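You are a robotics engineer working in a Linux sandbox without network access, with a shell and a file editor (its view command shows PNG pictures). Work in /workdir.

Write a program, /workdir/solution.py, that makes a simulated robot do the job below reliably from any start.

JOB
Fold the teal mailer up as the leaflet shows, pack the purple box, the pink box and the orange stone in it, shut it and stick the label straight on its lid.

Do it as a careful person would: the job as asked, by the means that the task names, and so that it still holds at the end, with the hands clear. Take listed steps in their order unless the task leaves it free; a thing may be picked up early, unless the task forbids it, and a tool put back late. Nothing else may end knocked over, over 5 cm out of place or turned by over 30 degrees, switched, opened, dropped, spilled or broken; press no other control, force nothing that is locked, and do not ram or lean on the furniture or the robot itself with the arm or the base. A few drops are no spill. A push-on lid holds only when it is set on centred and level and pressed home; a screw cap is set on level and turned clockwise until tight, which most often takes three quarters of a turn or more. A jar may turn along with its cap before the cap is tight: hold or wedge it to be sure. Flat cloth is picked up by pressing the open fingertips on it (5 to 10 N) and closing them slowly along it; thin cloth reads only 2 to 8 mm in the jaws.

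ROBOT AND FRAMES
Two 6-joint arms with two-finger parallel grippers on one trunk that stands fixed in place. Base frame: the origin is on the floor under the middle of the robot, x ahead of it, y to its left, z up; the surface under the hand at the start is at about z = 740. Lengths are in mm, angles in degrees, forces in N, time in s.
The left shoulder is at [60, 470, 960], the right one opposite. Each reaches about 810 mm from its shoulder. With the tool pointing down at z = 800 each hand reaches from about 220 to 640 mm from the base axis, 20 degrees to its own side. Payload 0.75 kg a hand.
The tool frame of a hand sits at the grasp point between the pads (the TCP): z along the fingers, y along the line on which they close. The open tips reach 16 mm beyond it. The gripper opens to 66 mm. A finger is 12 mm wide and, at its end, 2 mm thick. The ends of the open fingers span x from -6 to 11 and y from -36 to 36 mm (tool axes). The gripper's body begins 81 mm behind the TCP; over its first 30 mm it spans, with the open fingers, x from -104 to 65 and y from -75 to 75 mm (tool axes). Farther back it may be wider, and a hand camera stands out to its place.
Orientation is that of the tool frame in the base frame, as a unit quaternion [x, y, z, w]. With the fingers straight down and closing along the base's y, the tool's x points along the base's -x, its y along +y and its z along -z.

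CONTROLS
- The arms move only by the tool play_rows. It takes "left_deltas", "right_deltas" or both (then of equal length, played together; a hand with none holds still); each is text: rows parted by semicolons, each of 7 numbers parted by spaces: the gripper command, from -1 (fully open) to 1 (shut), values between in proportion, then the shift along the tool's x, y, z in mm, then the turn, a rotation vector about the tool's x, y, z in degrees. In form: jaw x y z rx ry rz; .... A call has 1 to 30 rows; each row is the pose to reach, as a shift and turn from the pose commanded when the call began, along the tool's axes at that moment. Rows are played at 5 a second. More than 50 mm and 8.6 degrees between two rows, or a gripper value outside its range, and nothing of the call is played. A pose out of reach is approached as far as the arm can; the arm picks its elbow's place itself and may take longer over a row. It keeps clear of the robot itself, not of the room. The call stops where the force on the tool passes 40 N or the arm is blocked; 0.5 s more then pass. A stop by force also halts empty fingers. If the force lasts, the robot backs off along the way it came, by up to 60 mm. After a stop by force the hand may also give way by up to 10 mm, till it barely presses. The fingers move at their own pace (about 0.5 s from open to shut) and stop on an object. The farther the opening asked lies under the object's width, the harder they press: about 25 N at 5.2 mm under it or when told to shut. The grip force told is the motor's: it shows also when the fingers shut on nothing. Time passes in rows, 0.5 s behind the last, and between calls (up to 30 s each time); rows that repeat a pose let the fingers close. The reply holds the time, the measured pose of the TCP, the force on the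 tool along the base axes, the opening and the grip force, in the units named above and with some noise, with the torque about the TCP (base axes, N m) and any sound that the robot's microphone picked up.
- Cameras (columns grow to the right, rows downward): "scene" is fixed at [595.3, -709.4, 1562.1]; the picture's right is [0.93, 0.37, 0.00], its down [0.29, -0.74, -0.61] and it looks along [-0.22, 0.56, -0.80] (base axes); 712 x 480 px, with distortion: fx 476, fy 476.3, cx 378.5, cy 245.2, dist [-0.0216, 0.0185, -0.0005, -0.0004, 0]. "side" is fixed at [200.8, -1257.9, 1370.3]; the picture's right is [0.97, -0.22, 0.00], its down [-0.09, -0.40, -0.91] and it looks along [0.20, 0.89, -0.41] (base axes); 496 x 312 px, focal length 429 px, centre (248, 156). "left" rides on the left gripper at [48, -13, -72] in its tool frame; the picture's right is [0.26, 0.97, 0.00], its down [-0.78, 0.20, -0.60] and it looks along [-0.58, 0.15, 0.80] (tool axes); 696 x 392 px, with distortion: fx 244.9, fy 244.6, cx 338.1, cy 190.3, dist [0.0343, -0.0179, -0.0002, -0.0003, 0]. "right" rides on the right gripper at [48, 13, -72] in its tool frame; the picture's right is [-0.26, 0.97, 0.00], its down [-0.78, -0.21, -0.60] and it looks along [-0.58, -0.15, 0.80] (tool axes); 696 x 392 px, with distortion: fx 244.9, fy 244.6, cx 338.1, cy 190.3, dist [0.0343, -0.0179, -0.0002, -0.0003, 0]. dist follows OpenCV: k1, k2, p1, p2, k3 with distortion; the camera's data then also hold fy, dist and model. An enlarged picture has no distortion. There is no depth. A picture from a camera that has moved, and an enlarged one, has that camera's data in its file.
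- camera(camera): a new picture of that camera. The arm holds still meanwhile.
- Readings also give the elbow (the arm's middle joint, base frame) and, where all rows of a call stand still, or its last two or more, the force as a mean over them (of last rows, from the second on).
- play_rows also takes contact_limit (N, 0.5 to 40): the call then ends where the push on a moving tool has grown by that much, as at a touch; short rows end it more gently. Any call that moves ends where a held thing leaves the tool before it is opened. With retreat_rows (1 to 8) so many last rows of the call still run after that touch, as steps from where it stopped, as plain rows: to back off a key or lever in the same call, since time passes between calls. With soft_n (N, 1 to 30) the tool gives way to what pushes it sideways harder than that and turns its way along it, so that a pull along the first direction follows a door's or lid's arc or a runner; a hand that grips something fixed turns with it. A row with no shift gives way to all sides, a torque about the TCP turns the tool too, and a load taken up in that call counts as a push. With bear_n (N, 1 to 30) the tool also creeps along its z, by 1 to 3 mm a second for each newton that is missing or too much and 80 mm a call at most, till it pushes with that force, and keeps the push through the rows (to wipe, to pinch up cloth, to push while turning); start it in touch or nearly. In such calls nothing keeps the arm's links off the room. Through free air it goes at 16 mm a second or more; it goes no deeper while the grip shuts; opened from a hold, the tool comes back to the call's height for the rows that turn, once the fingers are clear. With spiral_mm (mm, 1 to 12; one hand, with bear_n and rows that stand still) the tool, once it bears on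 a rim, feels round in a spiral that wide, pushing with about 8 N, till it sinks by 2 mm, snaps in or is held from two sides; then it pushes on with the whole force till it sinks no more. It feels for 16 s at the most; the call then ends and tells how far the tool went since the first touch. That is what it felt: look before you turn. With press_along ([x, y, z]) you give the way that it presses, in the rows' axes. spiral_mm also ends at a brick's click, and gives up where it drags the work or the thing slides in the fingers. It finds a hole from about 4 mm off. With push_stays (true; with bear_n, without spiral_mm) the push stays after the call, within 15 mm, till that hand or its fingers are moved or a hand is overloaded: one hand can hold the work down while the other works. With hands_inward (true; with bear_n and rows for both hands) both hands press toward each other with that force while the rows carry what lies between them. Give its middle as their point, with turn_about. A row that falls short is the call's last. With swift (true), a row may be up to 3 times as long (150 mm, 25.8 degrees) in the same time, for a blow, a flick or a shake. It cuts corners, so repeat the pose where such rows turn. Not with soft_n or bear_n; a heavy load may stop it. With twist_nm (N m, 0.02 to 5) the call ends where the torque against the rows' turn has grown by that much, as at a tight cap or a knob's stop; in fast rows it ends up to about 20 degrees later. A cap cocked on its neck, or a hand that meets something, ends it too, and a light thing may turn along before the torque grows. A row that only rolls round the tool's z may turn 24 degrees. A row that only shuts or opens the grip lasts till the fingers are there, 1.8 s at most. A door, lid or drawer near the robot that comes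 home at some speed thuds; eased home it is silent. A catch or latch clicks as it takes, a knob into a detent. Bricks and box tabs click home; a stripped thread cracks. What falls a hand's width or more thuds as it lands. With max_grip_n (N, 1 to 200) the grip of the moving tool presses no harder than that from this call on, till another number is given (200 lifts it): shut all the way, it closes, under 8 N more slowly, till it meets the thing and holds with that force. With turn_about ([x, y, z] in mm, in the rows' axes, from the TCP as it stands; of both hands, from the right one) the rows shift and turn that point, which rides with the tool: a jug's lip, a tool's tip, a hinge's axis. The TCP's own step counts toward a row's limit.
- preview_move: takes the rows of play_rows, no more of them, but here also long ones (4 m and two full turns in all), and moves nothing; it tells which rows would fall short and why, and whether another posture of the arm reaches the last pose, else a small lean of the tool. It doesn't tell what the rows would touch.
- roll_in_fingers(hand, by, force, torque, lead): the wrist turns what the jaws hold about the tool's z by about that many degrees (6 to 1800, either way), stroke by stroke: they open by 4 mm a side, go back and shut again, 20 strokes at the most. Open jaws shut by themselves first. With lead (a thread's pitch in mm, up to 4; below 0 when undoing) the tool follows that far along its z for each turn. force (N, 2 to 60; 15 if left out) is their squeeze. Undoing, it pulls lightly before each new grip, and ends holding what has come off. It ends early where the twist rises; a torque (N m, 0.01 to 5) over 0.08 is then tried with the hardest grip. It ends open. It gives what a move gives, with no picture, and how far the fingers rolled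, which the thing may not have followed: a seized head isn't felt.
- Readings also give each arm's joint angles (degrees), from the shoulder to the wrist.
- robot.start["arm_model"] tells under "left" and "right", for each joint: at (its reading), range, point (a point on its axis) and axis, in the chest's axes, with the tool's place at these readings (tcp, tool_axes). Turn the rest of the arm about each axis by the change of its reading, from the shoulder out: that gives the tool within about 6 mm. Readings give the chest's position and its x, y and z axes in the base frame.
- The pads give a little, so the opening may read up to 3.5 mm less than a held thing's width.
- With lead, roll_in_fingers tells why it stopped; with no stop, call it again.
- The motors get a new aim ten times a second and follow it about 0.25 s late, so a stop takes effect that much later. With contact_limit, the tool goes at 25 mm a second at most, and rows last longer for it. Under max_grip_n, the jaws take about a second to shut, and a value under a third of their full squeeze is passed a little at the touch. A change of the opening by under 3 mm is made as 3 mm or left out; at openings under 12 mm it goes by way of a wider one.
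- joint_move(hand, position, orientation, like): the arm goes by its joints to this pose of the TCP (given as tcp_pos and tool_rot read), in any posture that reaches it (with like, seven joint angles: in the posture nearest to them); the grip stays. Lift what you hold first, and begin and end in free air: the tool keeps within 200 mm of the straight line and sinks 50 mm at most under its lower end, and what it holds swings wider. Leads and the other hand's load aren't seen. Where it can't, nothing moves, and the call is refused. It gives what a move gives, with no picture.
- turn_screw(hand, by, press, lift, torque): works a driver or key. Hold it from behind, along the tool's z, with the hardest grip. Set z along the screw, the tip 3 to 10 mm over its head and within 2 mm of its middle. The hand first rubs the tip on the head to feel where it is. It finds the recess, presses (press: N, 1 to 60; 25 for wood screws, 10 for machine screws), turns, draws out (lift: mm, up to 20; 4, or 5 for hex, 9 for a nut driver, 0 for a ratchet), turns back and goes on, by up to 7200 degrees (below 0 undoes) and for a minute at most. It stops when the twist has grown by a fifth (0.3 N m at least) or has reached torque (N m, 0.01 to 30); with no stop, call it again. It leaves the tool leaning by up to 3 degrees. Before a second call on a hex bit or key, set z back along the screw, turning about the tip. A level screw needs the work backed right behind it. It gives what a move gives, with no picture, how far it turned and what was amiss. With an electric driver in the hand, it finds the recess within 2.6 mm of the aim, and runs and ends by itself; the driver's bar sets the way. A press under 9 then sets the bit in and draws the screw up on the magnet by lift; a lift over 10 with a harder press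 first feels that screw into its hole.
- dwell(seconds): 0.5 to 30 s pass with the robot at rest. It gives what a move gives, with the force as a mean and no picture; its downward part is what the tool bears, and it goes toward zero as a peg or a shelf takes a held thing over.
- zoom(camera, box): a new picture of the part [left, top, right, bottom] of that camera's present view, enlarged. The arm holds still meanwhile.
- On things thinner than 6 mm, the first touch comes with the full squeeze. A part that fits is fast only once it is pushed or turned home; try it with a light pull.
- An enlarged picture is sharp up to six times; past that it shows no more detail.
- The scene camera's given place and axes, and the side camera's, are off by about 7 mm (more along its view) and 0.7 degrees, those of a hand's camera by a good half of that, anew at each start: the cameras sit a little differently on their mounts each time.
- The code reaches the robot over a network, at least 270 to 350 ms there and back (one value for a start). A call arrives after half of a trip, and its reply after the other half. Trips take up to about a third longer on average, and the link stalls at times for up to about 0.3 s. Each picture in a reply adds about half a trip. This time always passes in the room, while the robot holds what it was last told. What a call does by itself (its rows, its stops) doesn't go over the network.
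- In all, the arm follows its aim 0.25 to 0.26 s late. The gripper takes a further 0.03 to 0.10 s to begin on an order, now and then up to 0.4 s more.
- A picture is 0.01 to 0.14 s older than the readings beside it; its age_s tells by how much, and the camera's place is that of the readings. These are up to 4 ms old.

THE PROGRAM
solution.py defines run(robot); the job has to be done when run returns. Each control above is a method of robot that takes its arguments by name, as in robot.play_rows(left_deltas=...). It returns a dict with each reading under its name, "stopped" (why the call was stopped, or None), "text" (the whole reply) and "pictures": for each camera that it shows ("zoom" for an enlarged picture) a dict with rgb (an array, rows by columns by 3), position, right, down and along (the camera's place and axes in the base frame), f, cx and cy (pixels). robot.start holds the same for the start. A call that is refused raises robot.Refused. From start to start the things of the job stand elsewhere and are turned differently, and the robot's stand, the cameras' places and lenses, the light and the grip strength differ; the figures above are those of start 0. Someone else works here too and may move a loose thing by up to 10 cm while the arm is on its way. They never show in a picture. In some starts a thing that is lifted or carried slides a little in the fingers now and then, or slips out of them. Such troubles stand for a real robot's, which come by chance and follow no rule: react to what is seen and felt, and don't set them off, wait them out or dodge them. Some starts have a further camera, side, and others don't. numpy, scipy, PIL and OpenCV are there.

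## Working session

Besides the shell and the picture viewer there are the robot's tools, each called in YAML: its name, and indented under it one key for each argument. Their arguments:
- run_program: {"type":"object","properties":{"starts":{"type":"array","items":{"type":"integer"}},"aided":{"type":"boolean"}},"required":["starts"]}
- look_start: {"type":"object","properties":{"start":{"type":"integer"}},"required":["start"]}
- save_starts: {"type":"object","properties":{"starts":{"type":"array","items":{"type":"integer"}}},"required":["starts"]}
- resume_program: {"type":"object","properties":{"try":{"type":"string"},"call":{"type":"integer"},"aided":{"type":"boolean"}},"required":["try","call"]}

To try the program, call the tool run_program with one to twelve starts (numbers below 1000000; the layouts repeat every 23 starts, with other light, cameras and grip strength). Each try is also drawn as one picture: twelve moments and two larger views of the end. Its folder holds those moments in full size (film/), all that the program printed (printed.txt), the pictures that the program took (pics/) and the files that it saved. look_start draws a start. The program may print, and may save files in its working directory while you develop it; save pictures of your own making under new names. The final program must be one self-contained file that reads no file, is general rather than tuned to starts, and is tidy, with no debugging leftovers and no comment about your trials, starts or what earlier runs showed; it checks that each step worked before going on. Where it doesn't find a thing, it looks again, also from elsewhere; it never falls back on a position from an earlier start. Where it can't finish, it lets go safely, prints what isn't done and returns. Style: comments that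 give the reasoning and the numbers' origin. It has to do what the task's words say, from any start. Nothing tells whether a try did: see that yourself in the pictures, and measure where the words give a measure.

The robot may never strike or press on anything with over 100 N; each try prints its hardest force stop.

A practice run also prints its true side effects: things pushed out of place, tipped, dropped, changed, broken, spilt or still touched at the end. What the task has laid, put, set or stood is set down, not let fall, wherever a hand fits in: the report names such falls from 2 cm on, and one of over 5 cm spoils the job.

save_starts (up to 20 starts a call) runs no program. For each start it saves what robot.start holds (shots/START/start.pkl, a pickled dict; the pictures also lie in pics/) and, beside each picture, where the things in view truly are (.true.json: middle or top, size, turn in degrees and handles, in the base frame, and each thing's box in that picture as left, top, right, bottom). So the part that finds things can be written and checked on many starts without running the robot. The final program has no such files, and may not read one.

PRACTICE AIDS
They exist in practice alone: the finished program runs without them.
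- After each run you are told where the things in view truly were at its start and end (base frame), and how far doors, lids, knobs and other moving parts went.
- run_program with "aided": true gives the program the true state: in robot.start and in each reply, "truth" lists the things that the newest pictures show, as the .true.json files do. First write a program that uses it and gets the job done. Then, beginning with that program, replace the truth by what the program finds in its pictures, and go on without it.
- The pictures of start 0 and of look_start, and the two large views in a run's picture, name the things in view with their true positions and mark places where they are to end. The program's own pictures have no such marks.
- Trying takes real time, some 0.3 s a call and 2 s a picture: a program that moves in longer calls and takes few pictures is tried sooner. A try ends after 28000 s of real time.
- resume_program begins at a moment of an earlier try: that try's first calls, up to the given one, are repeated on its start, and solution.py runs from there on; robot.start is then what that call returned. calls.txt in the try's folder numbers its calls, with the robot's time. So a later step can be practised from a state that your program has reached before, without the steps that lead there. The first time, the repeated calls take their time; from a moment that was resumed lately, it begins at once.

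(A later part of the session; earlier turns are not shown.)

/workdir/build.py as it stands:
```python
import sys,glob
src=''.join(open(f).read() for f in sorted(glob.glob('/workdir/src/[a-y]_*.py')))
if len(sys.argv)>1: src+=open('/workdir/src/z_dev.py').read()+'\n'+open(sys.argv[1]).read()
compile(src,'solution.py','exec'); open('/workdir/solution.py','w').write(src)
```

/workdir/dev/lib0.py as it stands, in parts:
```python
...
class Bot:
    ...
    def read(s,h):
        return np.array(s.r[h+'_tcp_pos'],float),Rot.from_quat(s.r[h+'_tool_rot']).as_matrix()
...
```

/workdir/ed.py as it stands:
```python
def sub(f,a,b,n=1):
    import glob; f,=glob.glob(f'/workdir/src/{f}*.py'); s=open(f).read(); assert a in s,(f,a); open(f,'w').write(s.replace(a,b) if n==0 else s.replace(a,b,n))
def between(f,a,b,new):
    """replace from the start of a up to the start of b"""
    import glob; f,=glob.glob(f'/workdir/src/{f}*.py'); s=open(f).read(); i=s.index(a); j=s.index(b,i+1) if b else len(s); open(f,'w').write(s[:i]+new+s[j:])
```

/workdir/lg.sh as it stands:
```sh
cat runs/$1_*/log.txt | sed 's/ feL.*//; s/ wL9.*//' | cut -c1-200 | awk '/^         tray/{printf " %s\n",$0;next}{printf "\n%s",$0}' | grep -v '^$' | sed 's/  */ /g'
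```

run_program:
  starts: [142,119,96,73,137,114]
  aided: true

```text
start 142: the program ran to its end; ended at 212 s after 75 calls; force stops 0; side effects: none; picture: runs/175_start142/film.png
truly, at the start (base frame, mm): teal mailer middle [301.0, -17.0, 741.0], turned -107.0 degrees; purple box middle [244.0, 231.0, 748.0], turned 1.0 degrees; teal mailer inside top [305.0, -19.0, 743.0], turned -107.0 degrees; pink box middle [230.0, -417.0, 748.0], turned 86.0 degrees; orange stone middle [429.0, -262.0, 749.0], turned 146.0 degrees; label middle [331.0, -420.0, 815.0], turned -68.0 degrees; teal mailer front wall middle [224.0, 6.0, 741.0], turned to -0.0 degrees (shut 90.0, open 0.0); teal mailer back wall middle [380.0, -41.0, 741.0], turned to -0.0 degrees (shut 90.0, open 0.0); teal mailer right outer wall middle [266.0, -135.0, 741.0], turned to -0.0 degrees (shut 90.0, open 0.0); teal mailer right front ear middle [192.0, -102.0, 741.0], turned to -0.0 degrees (shut 90.0, open 0.0); teal mailer left outer wall middle [337.0, 100.0, 741.0], turned to -0.0 degrees (shut 90.0, open 0.0); teal mailer right back ear middle [345.0, -149.0, 741.0], turned to 0.0 degrees (shut 90.0, open 0.0); teal mailer left front ear middle [258.0, 114.0, 741.0], turned to -0.0 degrees (shut 90.0, open 0.0); teal mailer right wall top middle [256.0, -165.0, 741.0], turned to 0.0 degrees (shut 90.0, open 0.0); teal mailer left back ear middle [411.0, 67.0, 741.0], turned to 0.0 degrees (shut 90.0, open 0.0); teal mailer left wall top middle [347.0, 131.0, 741.0], turned to 0.0 degrees (shut 90.0, open 0.0)
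truly, at the end (base frame, mm): teal mailer middle [301.0, -17.0, 741.0], turned -107.0 degrees; purple box middle [244.0, 231.0, 748.0], turned 1.0 degrees; teal mailer inside top [305.0, -19.0, 743.0], turned -107.0 degrees; pink box middle [403.0, -537.0, 748.0], turned -1.0 degrees; orange stone middle [429.0, -262.0, 749.0], turned 146.0 degrees; label middle [331.0, -420.0, 815.0], turned -68.0 degrees; label feeder middle [365.0, -407.0, 777.0], turned -68.0 degrees; mailer leaflet middle [601.0, -383.0, 873.0], turned -89.0 degrees; teal mailer left inner wall middle [356.0, 161.0, 741.0], turned to 0.0 degrees (shut 90.0, open 0.0); teal mailer left wall top middle [347.0, 131.0, 741.0], turned to 0.0 degrees (shut 90.0, open 0.0); teal mailer right lid wing middle [426.0, -164.0, 741.0], turned to 0.0 degrees (shut 90.0, open 0.0); teal mailer right inner wall middle [247.0, -196.0, 741.0], turned to 0.0 degrees (shut 90.0, open 0.0); teal mailer left front ear middle [258.0, 114.0, 741.0], turned to -0.0 degrees (shut 90.0, open 0.0); teal mailer left outer wall middle [337.0, 100.0, 741.0], turned to -0.0 degrees (shut 90.0, open 0.0); teal mailer right back ear middle [345.0, -149.0, 741.0], turned to 0.0 degrees (shut 90.0, open 0.0); teal mailer right wall top middle [256.0, -165.0, 741.0], turned to 0.0 degrees (shut 90.0, open 0.0)
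truly, parts that move: teal mailer front wall turns from 90 (shut) to 0 (open) degrees: -0 at the start, -0 to -0 on the way, -0 at the end; teal mailer back wall turns from 90 (shut) to 0 (open) degrees: -0 at the start, -0 to -0 on the way, -0 at the end; teal mailer right outer wall turns from 90 (shut) to 0 (open) degrees: -0 at the start, -0 to -0 on the way, -0 at the end; teal mailer right front ear turns from 90 (shut) to 0 (open) degrees: -0 at the start, -0 to -0 on the way, -0 at the end; teal mailer left outer wall turns from 90 (shut) to 0 (open) degrees: -0 at the start, -0 to -0 on the way, -0 at the end; teal mailer right back ear turns from 90 (shut) to 0 (open) degrees: 0 at the start, 0 to 0 on the way, 0 at the end; teal mailer left front ear turns from 90 (shut) to 0 (open) degrees: -0 at the start, -0 to -0 on the way, -0 at the end; teal mailer right wall top turns from 90 (shut) to 0 (open) degrees: 0 at the start, 0 to 0 on the way, 0 at the end

start 119: the program ran to its end; ended at 209 s after 74 calls; force stops 0; side effects: none; picture: runs/175_start119/film.png
truly, at the start (base frame, mm): teal mailer middle [301.0, -17.0, 741.0], turned -107.0 degrees; purple box middle [244.0, 231.0, 748.0], turned 1.0 degrees; teal mailer inside top [305.0, -18.0, 743.0], turned -107.0 degrees; pink box middle [230.0, -417.0, 748.0], turned 86.0 degrees; orange stone middle [429.0, -262.0, 749.0], turned 146.0 degrees; label middle [331.0, -420.0, 815.0], turned -68.0 degrees; teal mailer front wall middle [224.0, 6.0, 741.0], turned to -0.0 degrees (shut 90.0, open 0.0); teal mailer back wall middle [380.0, -41.0, 741.0], turned to -0.0 degrees (shut 90.0, open 0.0); teal mailer right outer wall middle [266.0, -134.0, 741.0],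 turned to -0.0 degrees (shut 90.0, open 0.0); teal mailer right front ear middle [192.0, -102.0, 741.0], turned to -0.0 degrees (shut 90.0, open 0.0); teal mailer left outer wall middle [337.0, 100.0, 741.0], turned to -0.0 degrees (shut 90.0, open 0.0); teal mailer right back ear middle [345.0, -149.0, 741.0], turned to 0.0 degrees (shut 90.0, open 0.0); teal mailer left front ear middle [258.0, 114.0, 741.0], turned to -0.0 degrees (shut 90.0, open 0.0); teal mailer right wall top middle [256.0, -165.0, 741.0], turned to 0.0 degrees (shut 90.0, open 0.0); teal mailer left back ear middle [411.0, 67.0, 741.0], turned to 0.0 degrees (shut 90.0, open 0.0); teal mailer left wall top middle [347.0, 131.0, 741.0], turned to 0.0 degrees (shut 90.0, open 0.0)
truly, at the end (base frame, mm): teal mailer middle [301.0, -17.0, 741.0], turned -107.0 degrees; purple box middle [244.0, 231.0, 748.0], turned 1.0 degrees; teal mailer inside top [305.0, -18.0, 743.0], turned -107.0 degrees; pink box middle [275.0, -558.0, 748.0], turned 0.0 degrees; orange stone middle [429.0, -262.0, 749.0], turned 146.0 degrees; label middle [331.0, -420.0, 815.0], turned -68.0 degrees; label feeder middle [365.0, -406.0, 777.0], turned -68.0 degrees; mailer leaflet middle [601.0, -383.0, 873.0], turned -89.0 degrees; teal mailer left inner wall middle [356.0, 161.0, 741.0], turned to 0.0 degrees (shut 90.0, open 0.0); teal mailer right inner wall middle [247.0, -196.0, 741.0], turned to 0.0 degrees (shut 90.0, open 0.0); teal mailer left wall top middle [347.0, 131.0, 741.0], turned to 0.0 degrees (shut 90.0, open 0.0); teal mailer left front ear middle [258.0, 114.0, 741.0], turned to -0.0 degrees (shut 90.0, open 0.0); teal mailer left outer wall middle [337.0, 100.0, 741.0], turned to -0.0 degrees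 (shut 90.0, open 0.0); teal mailer right wall top middle [256.0, -165.0, 741.0], turned to 0.0 degrees (shut 90.0, open 0.0); teal mailer right back ear middle [345.0, -149.0, 741.0], turned to 0.0 degrees (shut 90.0, open 0.0); teal mailer right lid wing middle [426.0, -163.0, 741.0], turned to 0.0 degrees (shut 90.0, open 0.0)
truly, parts that move: teal mailer front wall turns from 90 (shut) to 0 (open) degrees: -0 at the start, -0 to -0 on the way, -0 at the end; teal mailer back wall turns from 90 (shut) to 0 (open) degrees: -0 at the start, -0 to -0 on the way, -0 at the end; teal mailer right outer wall turns from 90 (shut) to 0 (open) degrees: -0 at the start, -0 to -0 on the way, -0 at the end; teal mailer right front ear turns from 90 (shut) to 0 (open) degrees: -0 at the start, -0 to -0 on the way, -0 at the end; teal mailer left outer wall turns from 90 (shut) to 0 (open) degrees: -0 at the start, -0 to -0 on the way, -0 at the end; teal mailer right back ear turns from 90 (shut) to 0 (open) degrees: 0 at the start, 0 to 0 on the way, 0 at the end; teal mailer left front ear turns from 90 (shut) to 0 (open) degrees: -0 at the start, -0 to -0 on the way, -0 at the end; teal mailer right wall top turns from 90 (shut) to 0 (open) degrees: 0 at the start, 0 to 0 on the way, 0 at the end

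start 96: the program ran to its end; ended at 228 s after 76 calls; force stops 0; side effects: none; picture: runs/175_start96/film.png
truly, at the start (base frame, mm): teal mailer middle [301.0, -17.0, 741.0], turned -107.0 degrees; purple box middle [244.0, 231.0, 748.0], turned 1.0 degrees; teal mailer inside top [305.0, -18.0, 743.0], turned -107.0 degrees; pink box middle [230.0, -417.0, 748.0], turned 86.0 degrees; orange stone middle [429.0, -262.0, 749.0], turned 146.0 degrees; label middle [331.0, -420.0, 815.0], turned -68.0 degrees; teal mailer front wall middle [224.0, 6.0, 741.0], turned to -0.0 degrees (shut 90.0, open 0.0); label feeder middle [365.0, -406.0, 777.0], turned -68.0 degrees; teal mailer back wall middle [380.0, -41.0, 741.0], turned to -0.0 degrees (shut 90.0, open 0.0); teal mailer left outer wall middle [337.0, 100.0, 741.0], turned to -0.0 degrees (shut 90.0, open 0.0); teal mailer right outer wall middle [266.0, -134.0, 741.0], turned to -0.0 degrees (shut 90.0, open 0.0); teal mailer left front ear middle [258.0, 114.0, 741.0], turned to -0.0 degrees (shut 90.0, open 0.0); teal mailer right front ear middle [192.0, -102.0, 741.0], turned to -0.0 degrees (shut 90.0, open 0.0); teal mailer left back ear middle [411.0, 67.0, 741.0], turned to 0.0 degrees (shut 90.0, open 0.0); teal mailer right back ear middle [345.0, -149.0, 741.0], turned to 0.0 degrees (shut 90.0, open 0.0); teal mailer left wall top middle [347.0, 131.0, 741.0], turned to 0.0 degrees (shut 90.0, open 0.0)
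truly, at the end (base frame, mm): teal mailer middle [301.0, -17.0, 741.0], turned -107.0 degrees; purple box middle [244.0, 231.0, 748.0], turned 1.0 degrees; teal mailer inside top [305.0, -18.0, 743.0], turned -107.0 degrees; pink box middle [410.0, -532.0, 748.0], turned -1.0 degrees; orange stone middle [429.0, -262.0, 749.0], turned 146.0 degrees; label middle [331.0, -420.0, 815.0], turned -68.0 degrees; label feeder middle [365.0, -406.0, 777.0], turned -68.0 degrees; mailer leaflet middle [601.0, -383.0, 873.0], turned -89.0 degrees; teal mailer left inner wall middle [356.0, 161.0, 741.0], turned to 0.0 degrees (shut 90.0, open 0.0); teal mailer right lid wing middle [426.0, -163.0, 741.0], turned to 0.0 degrees (shut 90.0, open 0.0); teal mailer left wall top middle [347.0, 131.0, 741.0], turned to 0.0 degrees (shut 90.0, open 0.0); teal mailer right inner wall middle [247.0, -196.0, 741.0], turned to 0.0 degrees (shut 90.0, open 0.0); teal mailer left front ear middle [258.0, 114.0, 741.0], turned to -0.0 degrees (shut 90.0, open 0.0); teal mailer right back ear middle [345.0, -149.0, 741.0], turned to 0.0 degrees (shut 90.0, open 0.0); teal mailer left outer wall middle [337.0, 100.0, 741.0], turned to -0.0 degrees (shut 90.0, open 0.0); teal mailer right wall top middle [256.0, -165.0, 741.0], turned to 0.0 degrees (shut 90.0, open 0.0)
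truly, parts that move: teal mailer front wall turns from 90 (shut) to 0 (open) degrees: -0 at the start, -0 to -0 on the way, -0 at the end; teal mailer back wall turns from 90 (shut) to 0 (open) degrees: -0 at the start, -0 to -0 on the way, -0 at the end; teal mailer left outer wall turns from 90 (shut) to 0 (open) degrees: -0 at the start, -0 to -0 on the way, -0 at the end; teal mailer right outer wall turns from 90 (shut) to 0 (open) degrees: -0 at the start, -0 to -0 on the way, -0 at the end; teal mailer left front ear turns from 90 (shut) to 0 (open) degrees: -0 at the start, -0 to -0 on the way, -0 at the end; teal mailer right front ear turns from 90 (shut) to 0 (open) degrees: -0 at the start, -0 to -0 on the way, -0 at the end; teal mailer left back ear turns from 90 (shut) to 0 (open) degrees: 0 at the start, 0 to 0 on the way, 0 at the end; teal mailer right back ear turns from 90 (shut) to 0 (open) degrees: 0 at the start, 0 to 0 on the way, 0 at the end

start 73: the program ran to its end; ended at 208 s after 75 calls; force stops 0; side effects: none; picture: runs/175_start73/film.png
truly, at the start (base frame, mm): teal mailer middle [301.0, -17.0, 741.0], turned -107.0 degrees; purple box middle [244.0, 231.0, 748.0], turned 1.0 degrees; teal mailer inside top [305.0, -19.0, 743.0], turned -107.0 degrees; pink box middle [230.0, -417.0, 748.0], turned 86.0 degrees; orange stone middle [429.0, -262.0, 749.0], turned 146.0 degrees; label middle [331.0, -420.0, 815.0], turned -68.0 degrees; teal mailer front wall middle [224.0, 6.0, 741.0], turned to -0.0 degrees (shut 90.0, open 0.0); teal mailer back wall middle [380.0, -41.0, 741.0], turned to -0.0 degrees (shut 90.0, open 0.0); teal mailer right outer wall middle [266.0, -135.0, 741.0], turned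 to -0.0 degrees (shut 90.0, open 0.0); teal mailer right front ear middle [192.0, -102.0, 741.0], turned to -0.0 degrees (shut 90.0, open 0.0); teal mailer left outer wall middle [337.0, 100.0, 741.0], turned to -0.0 degrees (shut 90.0, open 0.0); teal mailer left front ear middle [258.0, 114.0, 741.0], turned to -0.0 degrees (shut 90.0, open 0.0); teal mailer right back ear middle [345.0, -149.0, 741.0], turned to 0.0 degrees (shut 90.0, open 0.0); teal mailer right wall top middle [256.0, -165.0, 741.0], turned to 0.0 degrees (shut 90.0, open 0.0); teal mailer left back ear middle [411.0, 67.0, 741.0], turned to 0.0 degrees (shut 90.0, open 0.0); teal mailer left wall top middle [347.0, 131.0, 741.0], turned to 0.0 degrees (shut 90.0, open 0.0)
truly, at the end (base frame, mm): teal mailer middle [301.0, -17.0, 741.0], turned -107.0 degrees; purple box middle [244.0, 231.0, 748.0], turned 1.0 degrees; teal mailer inside top [305.0, -19.0, 743.0], turned -107.0 degrees; pink box middle [286.0, -557.0, 748.0], turned 0.0 degrees; orange stone middle [429.0, -262.0, 749.0], turned 146.0 degrees; label middle [331.0, -420.0, 815.0], turned -68.0 degrees; label feeder middle [365.0, -407.0, 777.0], turned -68.0 degrees; mailer leaflet middle [601.0, -383.0, 873.0], turned -89.0 degrees; teal mailer left inner wall middle [356.0, 161.0, 741.0], turned to 0.0 degrees (shut 90.0, open 0.0); teal mailer right inner wall middle [247.0, -196.0, 741.0], turned to 0.0 degrees (shut 90.0, open 0.0); teal mailer left wall top middle [347.0, 131.0, 741.0], turned to 0.0 degrees (shut 90.0, open 0.0); teal mailer left front ear middle [258.0, 114.0, 741.0], turned to -0.0 degrees (shut 90.0, open 0.0); teal mailer left outer wall middle [337.0, 100.0, 741.0], turned to -0.0 degrees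 (shut 90.0, open 0.0); teal mailer right wall top middle [256.0, -165.0, 741.0], turned to 0.0 degrees (shut 90.0, open 0.0); teal mailer right back ear middle [345.0, -149.0, 741.0], turned to 0.0 degrees (shut 90.0, open 0.0); teal mailer right lid wing middle [426.0, -164.0, 741.0], turned to 0.0 degrees (shut 90.0, open 0.0)
truly, parts that move: teal mailer front wall turns from 90 (shut) to 0 (open) degrees: -0 at the start, -0 to -0 on the way, -0 at the end; teal mailer back wall turns from 90 (shut) to 0 (open) degrees: -0 at the start, -0 to -0 on the way, -0 at the end; teal mailer right outer wall turns from 90 (shut) to 0 (open) degrees: -0 at the start, -0 to -0 on the way, -0 at the end; teal mailer right front ear turns from 90 (shut) to 0 (open) degrees: -0 at the start, -0 to -0 on the way, -0 at the end; teal mailer left outer wall turns from 90 (shut) to 0 (open) degrees: -0 at the start, -0 to -0 on the way, -0 at the end; teal mailer left front ear turns from 90 (shut) to 0 (open) degrees: -0 at the start, -0 to -0 on the way, -0 at the end; teal mailer right back ear turns from 90 (shut) to 0 (open) degrees: 0 at the start, 0 to 0 on the way, 0 at the end; teal mailer right wall top turns from 90 (shut) to 0 (open) degrees: 0 at the start, 0 to 0 on the way, 0 at the end

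start 137: the program ran to its end; ended at 202 s after 74 calls; force stops 0; side effects: none; picture: runs/175_start137/film.png
truly, at the start (base frame, mm): teal mailer middle [352.0, -22.0, 741.0], turned -92.0 degrees; purple box middle [481.0, 242.0, 748.0], turned -166.0 degrees; teal mailer inside top [356.0, -22.0, 743.0], turned -92.0 degrees; pink box middle [259.0, -388.0, 748.0], turned -93.0 degrees; orange stone middle [404.0, -512.0, 749.0], turned -100.0 degrees; label middle [342.0, -363.0, 815.0], turned -90.0 degrees; label feeder middle [379.0, -364.0, 777.0], turned -90.0 degrees; teal mailer back wall middle [434.0, -24.0, 741.0], turned to -0.0 degrees (shut 90.0, open 0.0); teal mailer front wall middle [271.0, -20.0, 741.0], turned to -0.0 degrees (shut 90.0, open 0.0); teal mailer left outer wall middle [355.0, 100.0, 741.0], turned to -0.0 degrees (shut 90.0, open 0.0); teal mailer left back ear middle [435.0, 89.0, 741.0], turned to 0.0 degrees (shut 90.0, open 0.0); teal mailer left front ear middle [275.0, 93.0, 741.0], turned to -0.0 degrees (shut 90.0, open 0.0); teal mailer left wall top middle [356.0, 133.0, 741.0], turned to 0.0 degrees (shut 90.0, open 0.0); teal mailer right outer wall middle [349.0, -145.0, 741.0], turned to -0.0 degrees (shut 90.0, open 0.0); teal mailer left inner wall middle [357.0, 164.0, 741.0], turned to 0.0 degrees (shut 90.0, open 0.0); teal mailer right back ear middle [429.0, -137.0, 741.0], turned to 0.0 degrees (shut 90.0, open 0.0)
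truly, at the end (base frame, mm): teal mailer middle [352.0, -22.0, 741.0], turned -92.0 degrees; purple box middle [481.0, 242.0, 748.0], turned -166.0 degrees; teal mailer inside top [356.0, -22.0, 743.0], turned -92.0 degrees; pink box middle [270.0, -510.0, 748.0], turned 180.0 degrees; orange stone middle [404.0, -512.0, 749.0], turned -100.0 degrees; label middle [342.0, -363.0, 815.0], turned -90.0 degrees; label feeder middle [379.0, -364.0, 777.0], turned -90.0 degrees; teal mailer right inner wall middle [347.0, -209.0, 741.0], turned to 0.0 degrees (shut 90.0, open 0.0); teal mailer right wall top middle [348.0, -177.0, 741.0], turned to 0.0 degrees (shut 90.0, open 0.0); teal mailer left inner wall middle [357.0, 164.0, 741.0], turned to 0.0 degrees (shut 90.0, open 0.0); mailer leaflet middle [655.0, -336.0, 873.0], turned -91.0 degrees; teal mailer right outer wall middle [349.0, -145.0, 741.0], turned to -0.0 degrees (shut 90.0, open 0.0); teal mailer left wall top middle [356.0, 133.0, 741.0], turned to 0.0 degrees (shut 90.0, open 0.0); teal mailer right front ear middle [269.0, -133.0, 741.0], turned to -0.0 degrees (shut 90.0, open 0.0); teal mailer right back ear middle [429.0, -137.0, 741.0], turned to 0.0 degrees (shut 90.0, open 0.0); teal mailer left outer wall middle [355.0, 100.0, 741.0], turned to -0.0 degrees (shut 90.0, open 0.0)
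truly, parts that move: teal mailer back wall turns from 90 (shut) to 0 (open) degrees: -0 at the start, -0 to -0 on the way, -0 at the end; teal mailer front wall turns from 90 (shut) to 0 (open) degrees: -0 at the start, -0 to -0 on the way, -0 at the end; teal mailer left outer wall turns from 90 (shut) to 0 (open) degrees: -0 at the start, -0 to -0 on the way, -0 at the end; teal mailer left back ear turns from 90 (shut) to 0 (open) degrees: 0 at the start, 0 to 0 on the way, 0 at the end; teal mailer left front ear turns from 90 (shut) to 0 (open) degrees: -0 at the start, -0 to -0 on the way, -0 at the end; teal mailer left wall top turns from 90 (shut) to 0 (open) degrees: 0 at the start, 0 to 0 on the way, 0 at the end; teal mailer right outer wall turns from 90 (shut) to 0 (open) degrees: -0 at the start, -0 to -0 on the way, -0 at the end; teal mailer left inner wall turns from 90 (shut) to 0 (open) degrees: 0 at the start, 0 to 0 on the way, 0 at the end

start 114: the program ran to its end; ended at 203 s after 73 calls; force stops 0; side effects: none; picture: runs/175_start114/film.png
truly, at the start (base frame, mm): teal mailer middle [352.0, -22.0, 741.0], turned -92.0 degrees; purple box middle [481.0, 242.0, 748.0], turned -166.0 degrees; teal mailer inside top [356.0, -22.0, 743.0], turned -92.0 degrees; pink box middle [259.0, -388.0, 748.0], turned -93.0 degrees; orange stone middle [404.0, -512.0, 749.0], turned -100.0 degrees; label middle [342.0, -363.0, 815.0], turned -90.0 degrees; teal mailer front wall middle [271.0, -20.0, 741.0], turned to -0.0 degrees (shut 90.0, open 0.0); label feeder middle [379.0, -364.0, 777.0], turned -90.0 degrees; teal mailer left front ear middle [275.0, 93.0, 741.0], turned to -0.0 degrees (shut 90.0, open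 0.0); teal mailer right front ear middle [269.0, -133.0, 741.0], turned to -0.0 degrees (shut 90.0, open 0.0); teal mailer left outer wall middle [355.0, 100.0, 741.0], turned to -0.0 degrees (shut 90.0, open 0.0); teal mailer right outer wall middle [349.0, -145.0, 741.0], turned to -0.0 degrees (shut 90.0, open 0.0); teal mailer back wall middle [434.0, -24.0, 741.0], turned to -0.0 degrees (shut 90.0, open 0.0); teal mailer left wall top middle [356.0, 133.0, 741.0], turned to 0.0 degrees (shut 90.0, open 0.0); teal mailer right wall top middle [348.0, -177.0, 741.0], turned to 0.0 degrees (shut 90.0, open 0.0); teal mailer left back ear middle [435.0, 89.0, 741.0], turned to 0.0 degrees (shut 90.0, open 0.0)
truly, at the end (base frame, mm): teal mailer middle [352.0, -22.0, 741.0], turned -92.0 degrees; purple box middle [481.0, 242.0, 748.0], turned -166.0 degrees; teal mailer inside top [356.0, -22.0, 743.0], turned -92.0 degrees; pink box middle [268.0, -509.0, 748.0], turned 180.0 degrees; orange stone middle [404.0, -512.0, 749.0], turned -100.0 degrees; label middle [342.0, -363.0, 815.0], turned -90.0 degrees; label feeder middle [379.0, -364.0, 777.0], turned -90.0 degrees; teal mailer right inner wall middle [347.0, -209.0, 741.0], turned to 0.0 degrees (shut 90.0, open 0.0); teal mailer right wall top middle [348.0, -177.0, 741.0], turned to 0.0 degrees (shut 90.0, open 0.0); teal mailer left inner wall middle [357.0, 164.0, 741.0], turned to 0.0 degrees (shut 90.0, open 0.0); mailer leaflet middle [655.0, -336.0, 873.0], turned -91.0 degrees; teal mailer right outer wall middle [349.0, -145.0, 741.0], turned to -0.0 degrees (shut 90.0, open 0.0); teal mailer left wall top middle [356.0, 133.0, 741.0], turned to 0.0 degrees (shut 90.0, open 0.0); teal mailer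 right front ear middle [269.0, -133.0, 741.0], turned to -0.0 degrees (shut 90.0, open 0.0); teal mailer right back ear middle [429.0, -137.0, 741.0], turned to 0.0 degrees (shut 90.0, open 0.0); teal mailer left outer wall middle [355.0, 100.0, 741.0], turned to -0.0 degrees (shut 90.0, open 0.0)
truly, parts that move: teal mailer front wall turns from 90 (shut) to 0 (open) degrees: -0 at the start, -0 to -0 on the way, -0 at the end; teal mailer left front ear turns from 90 (shut) to 0 (open) degrees: -0 at the start, -0 to -0 on the way, -0 at the end; teal mailer right front ear turns from 90 (shut) to 0 (open) degrees: -0 at the start, -0 to -0 on the way, -0 at the end; teal mailer left outer wall turns from 90 (shut) to 0 (open) degrees: -0 at the start, -0 to -0 on the way, -0 at the end; teal mailer right outer wall turns from 90 (shut) to 0 (open) degrees: -0 at the start, -0 to -0 on the way, -0 at the end; teal mailer back wall turns from 90 (shut) to 0 (open) degrees: -0 at the start, -0 to -0 on the way, -0 at the end; teal mailer left wall top turns from 90 (shut) to 0 (open) degrees: 0 at the start, 0 to 0 on the way, 0 at the end; teal mailer right wall top turns from 90 (shut) to 0 (open) degrees: 0 at the start, 0 to 0 on the way, 0 at the end
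```

```bash
cd /workdir && sh lg.sh 175 | grep -i -E "^(T |cost|.*shove|.*Trouble)" | cut -c1-160 | head -50; python3 build.py && cp solution.py cand_176.py && python3 -m pyflakes solution.py 2>/dev/null | head; python3 -c "import ast;ast.parse(open('solution.py').read())"; diff cand_169.py cand_176.py; grep -n -i -E "start [0-9]|trial|debug|truth|pickle|open\(|TODO|earlier run" solution.py
```

```text
cost inf
 53 shove pink box
 55 shove5 r A [384.8 -79.1 77.4] B [384.8 -79.1 77.4] lag [ 1.9 0.7 -0.2] F [ 1. 0. -4.] o 0.0 19.3
 57 shove pink box
 59 shove5 r A [347.9 -77. 77.5] B [347.9 -77. 77.5] lag [ 0.3 1.3 -0.1] F [ 0. 0. -3.] o 0.0 19.8
cost inf
 53 shove pink box
 56 shove5 r A [328.1 33.7 75.9] B [328.1 33.7 75.9] lag [-0.6 -0.1 0.2] F [ 0. -0. -4.] o 0.0 15.6
 58 shove pink box
 60 shove5 r A [284.9 28.3 75.7] B [269.6 24. 75.7] lag [-0.1 -0.2 -0.6] F [-0. -1. -3.] o 15.8 0.0
cost inf
 53 shove pink box
 55 shove5 r A [384.6 -80.1 77.6] B [384.6 -80.1 77.6] lag [ 1.5 0.8 -0. ] F [ 0. 1. -4.] o 0.0 18.5
 57 shove pink box
 59 shove5 r A [349.1 -77.6 78.2] B [349.1 -77.6 78.2] lag [1.4 0.3 0.6] F [ 0. -0. -4.] o 0.0 19.3
cost inf
 53 shove pink box
 56 shove5 r A [328.2 33.6 74.8] B [328.2 33.6 74.8] lag [ 0.2 -0.3 -0.9] F [-0. -1. -3.] o 0.0 25.8
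 58 shove pink box
 60 shove5 r A [282. 26.4 75.8] B [266.6 22.5 75.8] lag [-0.9 0.4 -0.5] F [ 0. 1. -4.] o 15.9 0.0
cost inf
 53 shove pink box
 56 shove5 r A [329.3 32.8 76.4] B [329.3 32.8 76.4] lag [-0.4 0.7 0.7] F [-0. -1. -4.] o 0.0 18.2
 58 shove pink box
 60 shove5 r A [287. 28. 76.6] B [271.2 24.3 76.5] lag [ 0.3 -0. 0.3] F [-1. 0. -4.] o 16.2 0.1
cost inf
 54 shove pink box
 57 shove5 r A [329.1 35.4 75.5] B [329.1 35.4 75.5] lag [ 0.7 1. -0.2] F [ 1. 0. -3.] o 0.0 25.9
 59 shove pink box
 61 shove5 r A [284.4 28.8 76.4] B [269.3 24.9 76.4] lag [-0.1 -0.8 0.1] F [-1. -1. -3.] o 15.6 0.0
134c134
<         self.stops = []                          # postures in which the arm was stopped short, to be shunned
---
>         self.stops = []                          # postures in which the arm was stopped short, each with the cost of trying again
362c362
<                 arm.stops.append(arm.q)
---
>                 arm.stops.append((arm.q, 50 if reply["stopped"] else np.inf))       # what is out of reach will stay so
1105,1106c1105,1106
< # The robot refuses poses in which one of these balls (x, y, z from the fingertips, radius) would meet a plate
< # 10 mm shorter and 4 mm lower. Fitted to the answers of preview_move, to within 6 mm.
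---
> # The robot refuses poses in which one of these balls (x, y, z from the fingertips, radius) would meet a plate 10 mm shorter
> # and 4 mm lower, or have its middle in a ball round an arm's foot or shoulder. Fitted to the answers of preview_move.
1108a1109
> FEET = np.array([(60, s * 470, z, r) for z, r in ((840, 121), (980, 44)) for s in (1, -1)], float)
1111,1113c1112,1116
< def plate_room(tip, R):
<     beyond = (BALLS[:, :3] @ R.T + tip)[:, ::2] - (165, 829)
<     return (np.linalg.norm(np.maximum(beyond, 0), axis=1) - BALLS[:, 3]).min()
---
> def body_room(tip, R):
>     middles = BALLS[:, :3] @ R.T + tip
>     plate = np.linalg.norm(np.maximum(middles[:, ::2] - (165, 829), 0), axis=1) - BALLS[:, 3]
>     feet = np.linalg.norm(middles[:, None] - FEET[:, :3], axis=2) - FEET[:, 3]
>     return min(plate.min(), feet.min())
1128c1131
<         gaps = [palm[:, 2].min() - TABLE - CARD, plate_distance(hand), plate_room(*station[:2]), hand_distance(station, self.points)]
---
>         gaps = [palm[:, 2].min() - TABLE - CARD, plate_distance(hand), body_room(*station[:2]), hand_distance(station, self.points)]
1192,1193c1195,1196
<             if room.min() > 0 and np.abs(np.diff(q, axis=0))[near].max(initial=0) < 100:
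<                 cost += 50 * sum(np.abs(q - stop).max(1).min() < 8 for stop in arm.stops)
---
>             cost += sum(more for stop, more in arm.stops if np.abs(q - stop).max(1).min() < 8)
>             if cost < np.inf and room.min() > 0 and np.abs(np.diff(q, axis=0))[near].max(initial=0) < 100:
1201c1204
<                     # The robot shuns its plate by its own readings, which are a little off.
---
>                     # The robot shuns its own body by its readings, which are a little off.
1203c1206
<                     gap = min(gap, around.clearance(station), plate_room(tcp + R @ TIP, R) - 3)
---
>                     gap = min(gap, around.clearance(station), body_room(tcp + R @ TIP, R) - 3)
1558c1561
<         self.go(side, stations[1:], step=12, free=False)
---
>         self.go(side, stations[1:], step=7, free=False)       # close to its foot the arm takes haste for a collision
```

```bash
cd /workdir && sed -n 325,368p solution.py; cat runs/15[89]_*/printed.txt runs/16[0-9]_*/printed.txt 2>/dev/null | grep -v -E "^(Done|The mailer)" | sed 's/[0-9.]\+/N/g' | cut -c1-150 | sort | uniq -c | sort -rn | head -30
```

```text
            way *= run > 1.5
            surprise = np.clip(arm.q_command - arm.q - arm.lead(arm.q, way), -0.5, 0.5)
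            arm.extra_lead += 0.12 * surprise * np.array([way < 0, way > 0])
        if settle and np.linalg.norm(arm.tip()[0] - arm.aim()[0]) > 1.2:
            self.play(side, path[-1:], from_reading=True)

    @staticmethod
    def within_limits(arm, commands):
        """Rows as (aim, command, jaw, TCP, axes), split where a step would pass 50 mm or 8.6 degrees."""
        rows = [(arm.q_aim, arm.q_command, arm.jaw, *arm.command)]
        for aim, command, jaw in commands:
            old_aim, old, _, old_tcp, old_R = rows[-1]
            tcp, R = arm.chain(command)[:2]
            swing = turn_of(old_R.T @ R)
            parts = int(np.ceil(max(1, np.linalg.norm(tcp - old_tcp) / 44, np.linalg.norm(swing) / 7.6)))
            rows += [(old_aim + f * (aim - old_aim), old + f * (command - old), jaw, old_tcp + f * (tcp - old_tcp), old_R @ turned(f * swing))
                     for f in np.arange(1, parts + 1) / parts]
        return rows[1:]

    def send(self, arm, commands, options):
        """Play rows of (aim, command, jaw), 30 at a call."""
        other = self.arms[other_side(arm.side)]
        resting = (other.q_aim, other.q_command, other.jaw)
        while commands:
            rows, (tcp, R) = self.within_limits(arm, commands), arm.command
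            text = "; ".join(" ".join(f"{v:.3f}" for v in np.r_[jaw, R.T @ (p - tcp), turn_of(R.T @ Q)]) for _, _, jaw, p, Q in rows[:30])
            arm.q_aim, arm.q_command, arm.jaw, *arm.command = rows[:30][-1]
            reply = self.call("play_rows", **{arm.side + "_deltas": text}, **options)
            short = [each for each in self.arms.values() if reply["stopped"] or f"{each.side} hand out of reach" in reply["text"]]
            for each in short:
                # The robot has set its command back to where the tool was, and the arm has sagged from there.
                each.q_aim, each.q_command = each.q.copy(), each.q + each.lead(each.q, np.zeros(6))
                each.command = each.chain(each.q_command)[:2]
                self.anchor(each.side)
            # Card that slides between half-open jaws counts as a lost load. That is no reason to stop.
            slipped = re.search(r"stopped in row (\d+)[^:]*: the held thing left", reply["text"])
            if short and (self.load or not slipped):
                arm.stops.append((arm.q, 50 if reply["stopped"] else np.inf))       # what is out of reach will stay so
                raise Trouble(f"the {arm.side} arm stopped short: {reply['stopped'] or 'out of reach'}")
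            if slipped:
                self.send(other, [resting], {})
            commands = [row[:3] for row in rows[min(int(slipped[1]), len(rows) - 1) if slipped else 30:]]


     10 While folding the front: the front has not stayed upN
      8 While shutting the lid: the lid has not stayed shutN
      8 While fetching the goods: the right arm stopped short: out of reachN
      2 While packing the purple box: the purple box is not in the jawsN
      2 While packing the pink box: the pink box is not in the jawsN
      2 While packing the orange stone: the right arm stopped short: stopped in row N (right hand): the held thing left the tool; the commanded pose is now th
      2 While folding up a first ear: the left arm stopped short: stopped in row N (left hand): the force on the tool passed its limit at N N (the readings ar
      2 While folding the back ear R: the back ear R has not stayed upN
      2 While fetching the goods: the right arm stopped short: stopped in row N (right hand): the force on the tool passed its limit at N N (the readings are 
      1 While packing the purple box: the left arm stopped short: stopped in row N (left hand): the held thing left the tool; the commanded pose is now the me
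      1 While packing the pink box: the pink box does not lie where it shouldN
      1 While packing the orange stone: the orange stone is not in the jawsN
      1 While folding up a first ear: the right arm stopped short: stopped in row N (right hand): the force on the tool passed its limit at N N (the readings 
      1 While folding the front: the right arm stopped short: stopped in row N (right hand): the held thing left the tool; the commanded pose is now the measu
      1 While folding the front: the purple box is not in the jawsN
      1 While folding the front: the orange stone is not in the jawsN
      1 While folding the front: the hands get no hold of the purple boxN
      1 While folding the front: the blank has slid in the fingersN
      1 While folding the front ear L: the right hand has not got hold of the cardN
      1 Not done: shutting the lid; laying the label on the lid; pressing the label onN
      1 Not done: fetching the goods; raising the walls and rolling the sides; placing the tray; packing the purple box; packing the pink box; packing the ora
```

```bash
cd /workdir && cat src/k_job.py; sed -n 1,30p solution.py
```

```text
# ---------------------------------------------------------------- the job

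class Job(Labeller):
    def plan_finish(self, mailer):
        """The cost of all the work on the lid and the label."""
        total = 0
        for side in ("right", "left"):
            total += self.plan_wing(mailer, side)[0] if total < np.inf else 0
            mailer = mailer.folded({"wing " + TAG_OF[side]: 92})
        for plan, shape in ((lambda m: self.plan_lid(m, flap_ways), {}), (lambda m: self.plan_lid(m, shut_ways), {"flap": 52}),
                            (self.plan_label, CLOSED)):
            total += plan(mailer.folded(shape))[0] if total < np.inf else 0
        return total,

    def place_tray(self):
        """Best is a place that suits the rest of the job too, so that the packed box need not be moved again."""
        def plan(mailer):
            cost = self.plan_packing(mailer)
            return cost + (min(self.plan_finish(mailer)[0], 220) if cost < np.inf else 0),

        self.staged(plan, "pack the box", 200)

    def place_packed_tray(self):
        self.things = {name: thing for name, thing in self.things.items() if name not in GOODS}      # they ride along
        self.staged(self.plan_finish, "finish the box", 190)

    def steps(self):
        """What is done, how, and which creases have to be measured anew if it goes wrong."""
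        steps = [("finding the things", self.survey, None),
                 ("folding up a first ear", self.make_handle, ["back ear L", "back ear R"])]
        steps += [(f"folding the {name}", partial(self.crease, name), [name])
                  for name in ("back ear L", "back ear R", "front", "front ear L", "front ear R", "outer L", "outer R")]
        steps += [("fetching the goods", self.fetch, []),
                  ("raising the walls and rolling the sides", self.build_tray, ["back", "front", *branch("outer L"), *branch("outer R")]),
                  ("placing the tray", self.place_tray, [])]
        steps += [(f"packing the {name}", partial(self.pack, name), []) for name in BERTHS]
        steps += [("placing the packed tray", self.place_packed_tray, [])]
        steps += [(f"folding the lid's {side} wing", partial(self.fold_wing, side), ["wing " + TAG_OF[side]]) for side in ("right", "left")]
        return steps + [("folding the flap", self.fold_flap, ["flap"]), ("shutting the lid", self.shut, ["lid", "flap"]),
                        ("laying the label on the lid", self.lay_label, []), ("pressing the label on", self.smooth, [])]

    def withdraw(self):
        """Set down what is carried, let go, and take both hands up and aside."""
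        for side, arm in self.arms.items():
            tip, R = arm.tip()
            try:
                if self.load and arm.jaw == SHUT and arm.opening > 10:
                    self.go(side, [(vec(*tip[:2], TABLE + 6), R)], step=10, free=False, contact_limit=12)
            except (Trouble, self.robot.Refused):
                pass         # it has touched down
        self.load = None
        for side, arm in self.arms.items():
            here = arm.tip() + (jaw_for(arm.opening + 20 * (arm.opening > 1)),)
            try:
                if here[0][2] < TABLE + 230:
                    self.go(side, [here] * 3 + [backed(here, 50), raised(backed(here, 50), 30)], step=12, free=False, max_grip_n=200)
            except (Trouble, self.robot.Refused):
                pass         # it is as far back as it reaches
        if self.mailer and not self.mailer.locked():
            self.mailer = self.mailer.folded({name: min(self.mailer.angles[name], rest) for name, rest in (("back", 46), ("front", 72))})
        for side in SIDES:
            try:
                self.park(side)
            except (Trouble, self.robot.Refused):
                pass         # it stays where it was stopped

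    def attempt(self, words, step, creases):
        """Do a step, trying again as often as bad luck can explain. Returns whether it has worked."""
        for count in range(8):
            try:
                if count and creases is not None:
                    self.locate(*creases)
                step()
                return True
            except Exception as trouble:       # a refused call, or a fit that a bad picture upsets, is met in the same way
                print(f"While {words}: {trouble}.")
                self.withdraw()
        return False


def run(robot):
    job = Job(robot)
    steps = job.steps()
    for k, step in enumerate(steps):
        if not job.attempt(*step):
            print("Not done:", "; ".join(words for words, _, _ in steps[k:]) + ".")
            return
    job.withdraw()
    print("The mailer is folded, packed, shut and labelled.")
"""Fold the teal mailer, pack the three goods in it, shut it and stick the label on its lid.

The arms are soft, and their readings are some degrees off. So the program first calibrates both arms on the flat
blank, and from then on works in true fingertip poses and looks with the hand cameras alone.

Card springs back by almost half of a bend. Each crease is therefore bent beforehand, while there is room, so far
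that its panel stays where it is needed. Then one hand holds both walls upright while the other rolls a side.

Every step lists many ways of holding the hands and takes the one that the arms reach best, clear of all else; if none
is good, the mailer is first slid to a better place. Every step is checked in pictures or by the jaws' opening, and
tried again from a fresh look if it has not worked.

Lengths are in mm, angles in degrees, forces in N.
"""
import itertools
import re
from functools import partial

import cv2
import numpy as np
from scipy.optimize import differential_evolution, least_squares
from scipy.spatial import ConvexHull
from scipy.spatial.transform import Rotation

TABLE = 740.0
SIDES = ("left", "right")
UP = np.array([0.0, 0.0, 1.0])
SHUT, OPEN = 1.0, -1.0
```

```bash
cd /workdir && PYTHONPATH=. python3 - <<'E'
from ed import *
sub('f_',"# close to its foot the arm takes haste for a collision","# slowly, as there is little room")
E
python3 build.py && cp solution.py cand_176.py && python3 -c "import solution"
```

```text
(no output)
```

run_program:
  starts: [155,156,157,158,159,160,161,162,163,164,165,166]

```text
start 155: the program ran to its end; ended at 1660 s after 594 calls; force stops 0; side effects: none; picture: runs/176_start155/film.png
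truly, at the start (base frame, mm): teal mailer middle [343.0, 92.0, 741.0], turned -68.0 degrees; purple box middle [541.0, 377.0, 748.0], turned -80.0 degrees; teal mailer inside top [347.0, 94.0, 743.0], turned -68.0 degrees; pink box middle [330.0, -287.0, 748.0], turned 38.0 degrees; orange stone middle [330.0, -158.0, 749.0], turned 5.0 degrees; label middle [493.0, -103.0, 815.0], turned -88.0 degrees; teal mailer right inner wall middle [415.0, -80.0, 741.0], turned to 0.0 degrees (shut 90.0, open 0.0); label feeder middle [530.0, -102.0, 777.0], turned -88.0 degrees; teal mailer right wall top middle [403.0, -51.0, 741.0], turned to 0.0 degrees (shut 90.0, open 0.0); teal mailer right front ear middle [313.0, -43.0, 741.0], turned to -0.0 degrees (shut 90.0, open 0.0); teal mailer right outer wall middle [390.0, -21.0, 741.0], turned to -0.0 degrees (shut 90.0, open 0.0); teal mailer right back ear middle [461.0, 18.0, 741.0], turned to 0.0 degrees (shut 90.0, open 0.0); teal mailer left outer wall middle [297.0, 205.0, 741.0], turned to -0.0 degrees (shut 90.0, open 0.0); teal mailer back wall middle [419.0, 123.0, 741.0], turned to -0.0 degrees (shut 90.0, open 0.0); teal mailer front wall middle [268.0, 61.0, 741.0], turned to -0.0 degrees (shut 90.0, open 0.0); teal mailer left back ear middle [374.0, 227.0, 741.0], turned to 0.0 degrees (shut 90.0, open 0.0)
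truly, at the end (base frame, mm): teal mailer middle [363.0, 30.0, 741.0], turned -89.0 degrees; purple box middle [371.0, 32.0, 751.0], turned -89.0 degrees; teal mailer inside top [367.0, 30.0, 743.0], turned -89.0 degrees; pink box middle [370.0, -5.0, 767.0], turned -180.0 degrees; orange stone middle [369.0, 61.0, 768.0], turned 92.0 degrees; label middle [362.0, 15.0, 799.0], turned -90.0 degrees; teal mailer left wall top middle [361.0, 121.0, 800.0], turned to 88.6 degrees (shut 90.0, open 0.0); teal mailer left outer wall middle [361.0, 124.0, 771.0], turned to 89.5 degrees (shut 90.0, open 0.0); teal mailer left front ear middle [331.0, 120.0, 769.0], turned to 89.4 degrees (shut 90.0, open 0.0); teal mailer left inner wall middle [361.0, 117.0, 771.0], turned to 90.7 degrees (shut 90.0, open 0.0); teal mailer left lid wing middle [363.0, 112.0, 776.0], turned to 90.4 degrees (shut 90.0, open 0.0); teal mailer left back ear middle [390.0, 121.0, 769.0], turned to 89.5 degrees (shut 90.0, open 0.0); teal mailer right wall top middle [365.0, -60.0, 799.0], turned to 91.7 degrees (shut 90.0, open 0.0); teal mailer right outer wall middle [365.0, -63.0, 771.0], turned to 89.5 degrees (shut 90.0, open 0.0); teal mailer right front ear middle [335.0, -60.0, 769.0], turned to 89.4 degrees (shut 90.0, open 0.0); teal mailer right inner wall middle [364.0, -56.0, 771.0], turned to 87.6 degrees (shut 90.0, open 0.0)
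truly, parts that move: teal mailer right inner wall turns from 90 (shut) to 0 (open) degrees: 0 at the start, 0 to 110.6 on the way, 87.6 at the end; teal mailer right wall top turns from 90 (shut) to 0 (open) degrees: 0 at the start, 0 to 98.7 on the way, 91.7 at the end; teal mailer right front ear turns from 90 (shut) to 0 (open) degrees: -0 at the start, -0 to 168.9 on the way, 89.4 at the end; teal mailer right outer wall turns from 90 (shut) to 0 (open) degrees: -0 at the start, -0 to 90.4 on the way, 89.5 at the end; teal mailer right back ear turns from 90 (shut) to 0 (open) degrees: 0 at the start, 0 to 165.6 on the way, 89.5 at the end; teal mailer left outer wall turns from 90 (shut) to 0 (open) degrees: -0 at the start, -0 to 90.4 on the way, 89.5 at the end; teal mailer back wall turns from 90 (shut) to 0 (open) degrees: -0 at the start, -0.1 to 92.6 on the way, 91.1 at the end; teal mailer front wall turns from 90 (shut) to 0 (open) degrees: -0 at the start, -0 to 131.2 on the way, 89.3 at the end
The mailer is folded, packed, shut and labelled.

start 156: the program ran to its end; ended at 1491 s after 527 calls; force stops 0; side effects: none; picture: runs/176_start156/film.png
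truly, at the start (base frame, mm): teal mailer middle [358.0, -63.0, 741.0], turned -100.0 degrees; purple box middle [313.0, 223.0, 748.0], turned 40.0 degrees; teal mailer inside top [362.0, -64.0, 743.0], turned -100.0 degrees; pink box middle [338.0, -461.0, 748.0], turned -130.0 degrees; orange stone middle [319.0, -571.0, 749.0], turned -67.0 degrees; label middle [430.0, -477.0, 815.0], turned -97.0 degrees; teal mailer front wall middle [278.0, -49.0, 741.0], turned to -0.0 degrees (shut 90.0, open 0.0); teal mailer left front ear middle [298.0, 62.0, 741.0], turned to -0.0 degrees (shut 90.0, open 0.0); teal mailer left outer wall middle [379.0, 58.0, 741.0], turned to -0.0 degrees (shut 90.0, open 0.0); label feeder middle [467.0, -481.0, 777.0], turned -97.0 degrees; teal mailer right front ear middle [261.0, -161.0, 741.0], turned to -0.0 degrees (shut 90.0, open 0.0); teal mailer left wall top middle [384.0, 90.0, 741.0], turned to 0.0 degrees (shut 90.0, open 0.0); teal mailer back wall middle [439.0, -76.0, 741.0], turned to -0.0 degrees (shut 90.0, open 0.0); teal mailer right outer wall middle [338.0, -184.0, 741.0], turned to -0.0 degrees (shut 90.0, open 0.0); teal mailer left inner wall middle [389.0, 121.0, 741.0], turned to 0.0 degrees (shut 90.0, open 0.0); teal mailer left back ear middle [456.0, 35.0, 741.0], turned to 0.0 degrees (shut 90.0, open 0.0)
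truly, at the end (base frame, mm): teal mailer middle [395.0, 2.0, 741.0], turned -98.0 degrees; purple box middle [402.0, 0.0, 751.0], turned -97.0 degrees; teal mailer inside top [399.0, 2.0, 743.0], turned -98.0 degrees; pink box middle [397.0, -36.0, 767.0], turned 171.0 degrees; orange stone middle [408.0, 32.0, 768.0], turned 83.0 degrees; label middle [394.0, -14.0, 799.0], turned -98.0 degrees; label feeder middle [467.0, -481.0, 777.0], turned -96.0 degrees; teal mailer left wall top middle [407.0, 92.0, 799.0], turned to 92.9 degrees (shut 90.0, open 0.0); teal mailer right wall top middle [384.0, -87.0, 799.0], turned to 91.4 degrees (shut 90.0, open 0.0); teal mailer left front ear middle [378.0, 96.0, 769.0], turned to 89.5 degrees (shut 90.0, open 0.0); teal mailer left outer wall middle [408.0, 95.0, 771.0], turned to 89.5 degrees (shut 90.0, open 0.0); teal mailer right outer wall middle [383.0, -90.0, 771.0], turned to 89.5 degrees (shut 90.0, open 0.0); teal mailer right front ear middle [354.0, -83.0, 769.0], turned to 89.4 degrees (shut 90.0, open 0.0); teal mailer left inner wall middle [407.0, 88.0, 771.0], turned to 86.4 degrees (shut 90.0, open 0.0); teal mailer left lid wing middle [407.0, 84.0, 776.0], turned to 88.9 degrees (shut 90.0, open 0.0); teal mailer right inner wall middle [384.0, -83.0, 771.0], turned to 87.9 degrees (shut 90.0, open 0.0)
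truly, parts that move: teal mailer front wall turns from 90 (shut) to 0 (open) degrees: -0 at the start, -0 to 134.9 on the way, 89.3 at the end; teal mailer left front ear turns from 90 (shut) to 0 (open) degrees: -0 at the start, -1.3 to 172 on the way, 89.5 at the end; teal mailer left outer wall turns from 90 (shut) to 0 (open) degrees: -0 at the start, -0 to 90.4 on the way, 89.5 at the end; teal mailer right front ear turns from 90 (shut) to 0 (open) degrees: -0 at the start, -1.3 to 169.5 on the way, 89.4 at the end; teal mailer left wall top turns from 90 (shut) to 0 (open) degrees: 0 at the start, 0 to 98.4 on the way, 92.9 at the end; teal mailer back wall turns from 90 (shut) to 0 (open) degrees: -0 at the start, -0.1 to 91.6 on the way, 91.1 at the end; teal mailer right outer wall turns from 90 (shut) to 0 (open) degrees: -0 at the start, -0 to 90.4 on the way, 89.5 at the end; teal mailer left inner wall turns from 90 (shut) to 0 (open) degrees: 0 at the start, 0 to 108.7 on the way, 86.4 at the end
The mailer is folded, packed, shut and labelled.

start 157: the program ran to its end; ended at 1575 s after 548 calls; force stops 0; side effects: none; picture: runs/176_start157/film.png
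truly, at the start (base frame, mm): teal mailer middle [365.0, 91.0, 741.0], turned -89.0 degrees; purple box middle [353.0, 401.0, 748.0], turned 27.0 degrees; teal mailer inside top [369.0, 91.0, 743.0], turned -89.0 degrees; pink box middle [457.0, -286.0, 748.0], turned 51.0 degrees; orange stone middle [309.0, -181.0, 749.0], turned 44.0 degrees; label middle [477.0, -118.0, 815.0], turned -101.0 degrees; teal mailer left outer wall middle [364.0, 213.0, 741.0], turned to -0.0 degrees (shut 90.0, open 0.0); teal mailer left back ear middle [444.0, 205.0, 741.0], turned to 0.0 degrees (shut 90.0, open 0.0); teal mailer left wall top middle [363.0, 246.0, 741.0], turned to 0.0 degrees (shut 90.0, open 0.0); teal mailer back wall middle [447.0, 92.0, 741.0], turned to -0.0 degrees (shut 90.0, open 0.0); teal mailer left front ear middle [284.0, 203.0, 741.0], turned to -0.0 degrees (shut 90.0, open 0.0); teal mailer left inner wall middle [363.0, 277.0, 741.0], turned to 0.0 degrees (shut 90.0, open 0.0); teal mailer front wall middle [284.0, 90.0, 741.0], turned to -0.0 degrees (shut 90.0, open 0.0); teal mailer right inner wall middle [367.0, -96.0, 741.0], turned to 0.0 degrees (shut 90.0, open 0.0); teal mailer left lid wing middle [526.0, 196.0, 741.0], turned to 0.0 degrees (shut 90.0, open 0.0); teal mailer right wall top middle [367.0, -64.0, 741.0], turned to 0.0 degrees (shut 90.0, open 0.0)
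truly, at the end (base frame, mm): teal mailer middle [354.0, 32.0, 741.0], turned -88.0 degrees; purple box middle [364.0, 28.0, 751.0], turned -88.0 degrees; teal mailer inside top [358.0, 32.0, 743.0], turned -88.0 degrees; pink box middle [361.0, -6.0, 767.0], turned 0.0 degrees; orange stone middle [362.0, 60.0, 768.0], turned -87.0 degrees; label middle [352.0, 9.0, 799.0], turned -88.0 degrees; teal mailer left wall top middle [352.0, 122.0, 799.0], turned to 94.0 degrees (shut 90.0, open 0.0); teal mailer left outer wall middle [352.0, 125.0, 771.0], turned to 89.5 degrees (shut 90.0, open 0.0); teal mailer left front ear middle [322.0, 121.0, 769.0], turned to 89.5 degrees (shut 90.0, open 0.0); teal mailer left inner wall middle [352.0, 118.0, 771.0], turned to 85.2 degrees (shut 90.0, open 0.0); teal mailer left lid wing middle [353.0, 113.0, 776.0], turned to 90.8 degrees (shut 90.0, open 0.0); teal mailer left back ear middle [381.0, 122.0, 769.0], turned to 89.5 degrees (shut 90.0, open 0.0); teal mailer right wall top middle [357.0, -59.0, 800.0], turned to 88.4 degrees (shut 90.0, open 0.0); teal mailer right front ear middle [327.0, -59.0, 769.0], turned to 89.4 degrees (shut 90.0, open 0.0); teal mailer right outer wall middle [357.0, -62.0, 771.0], turned to 89.5 degrees (shut 90.0, open 0.0); label feeder middle [514.0, -125.0, 777.0], turned -101.0 degrees
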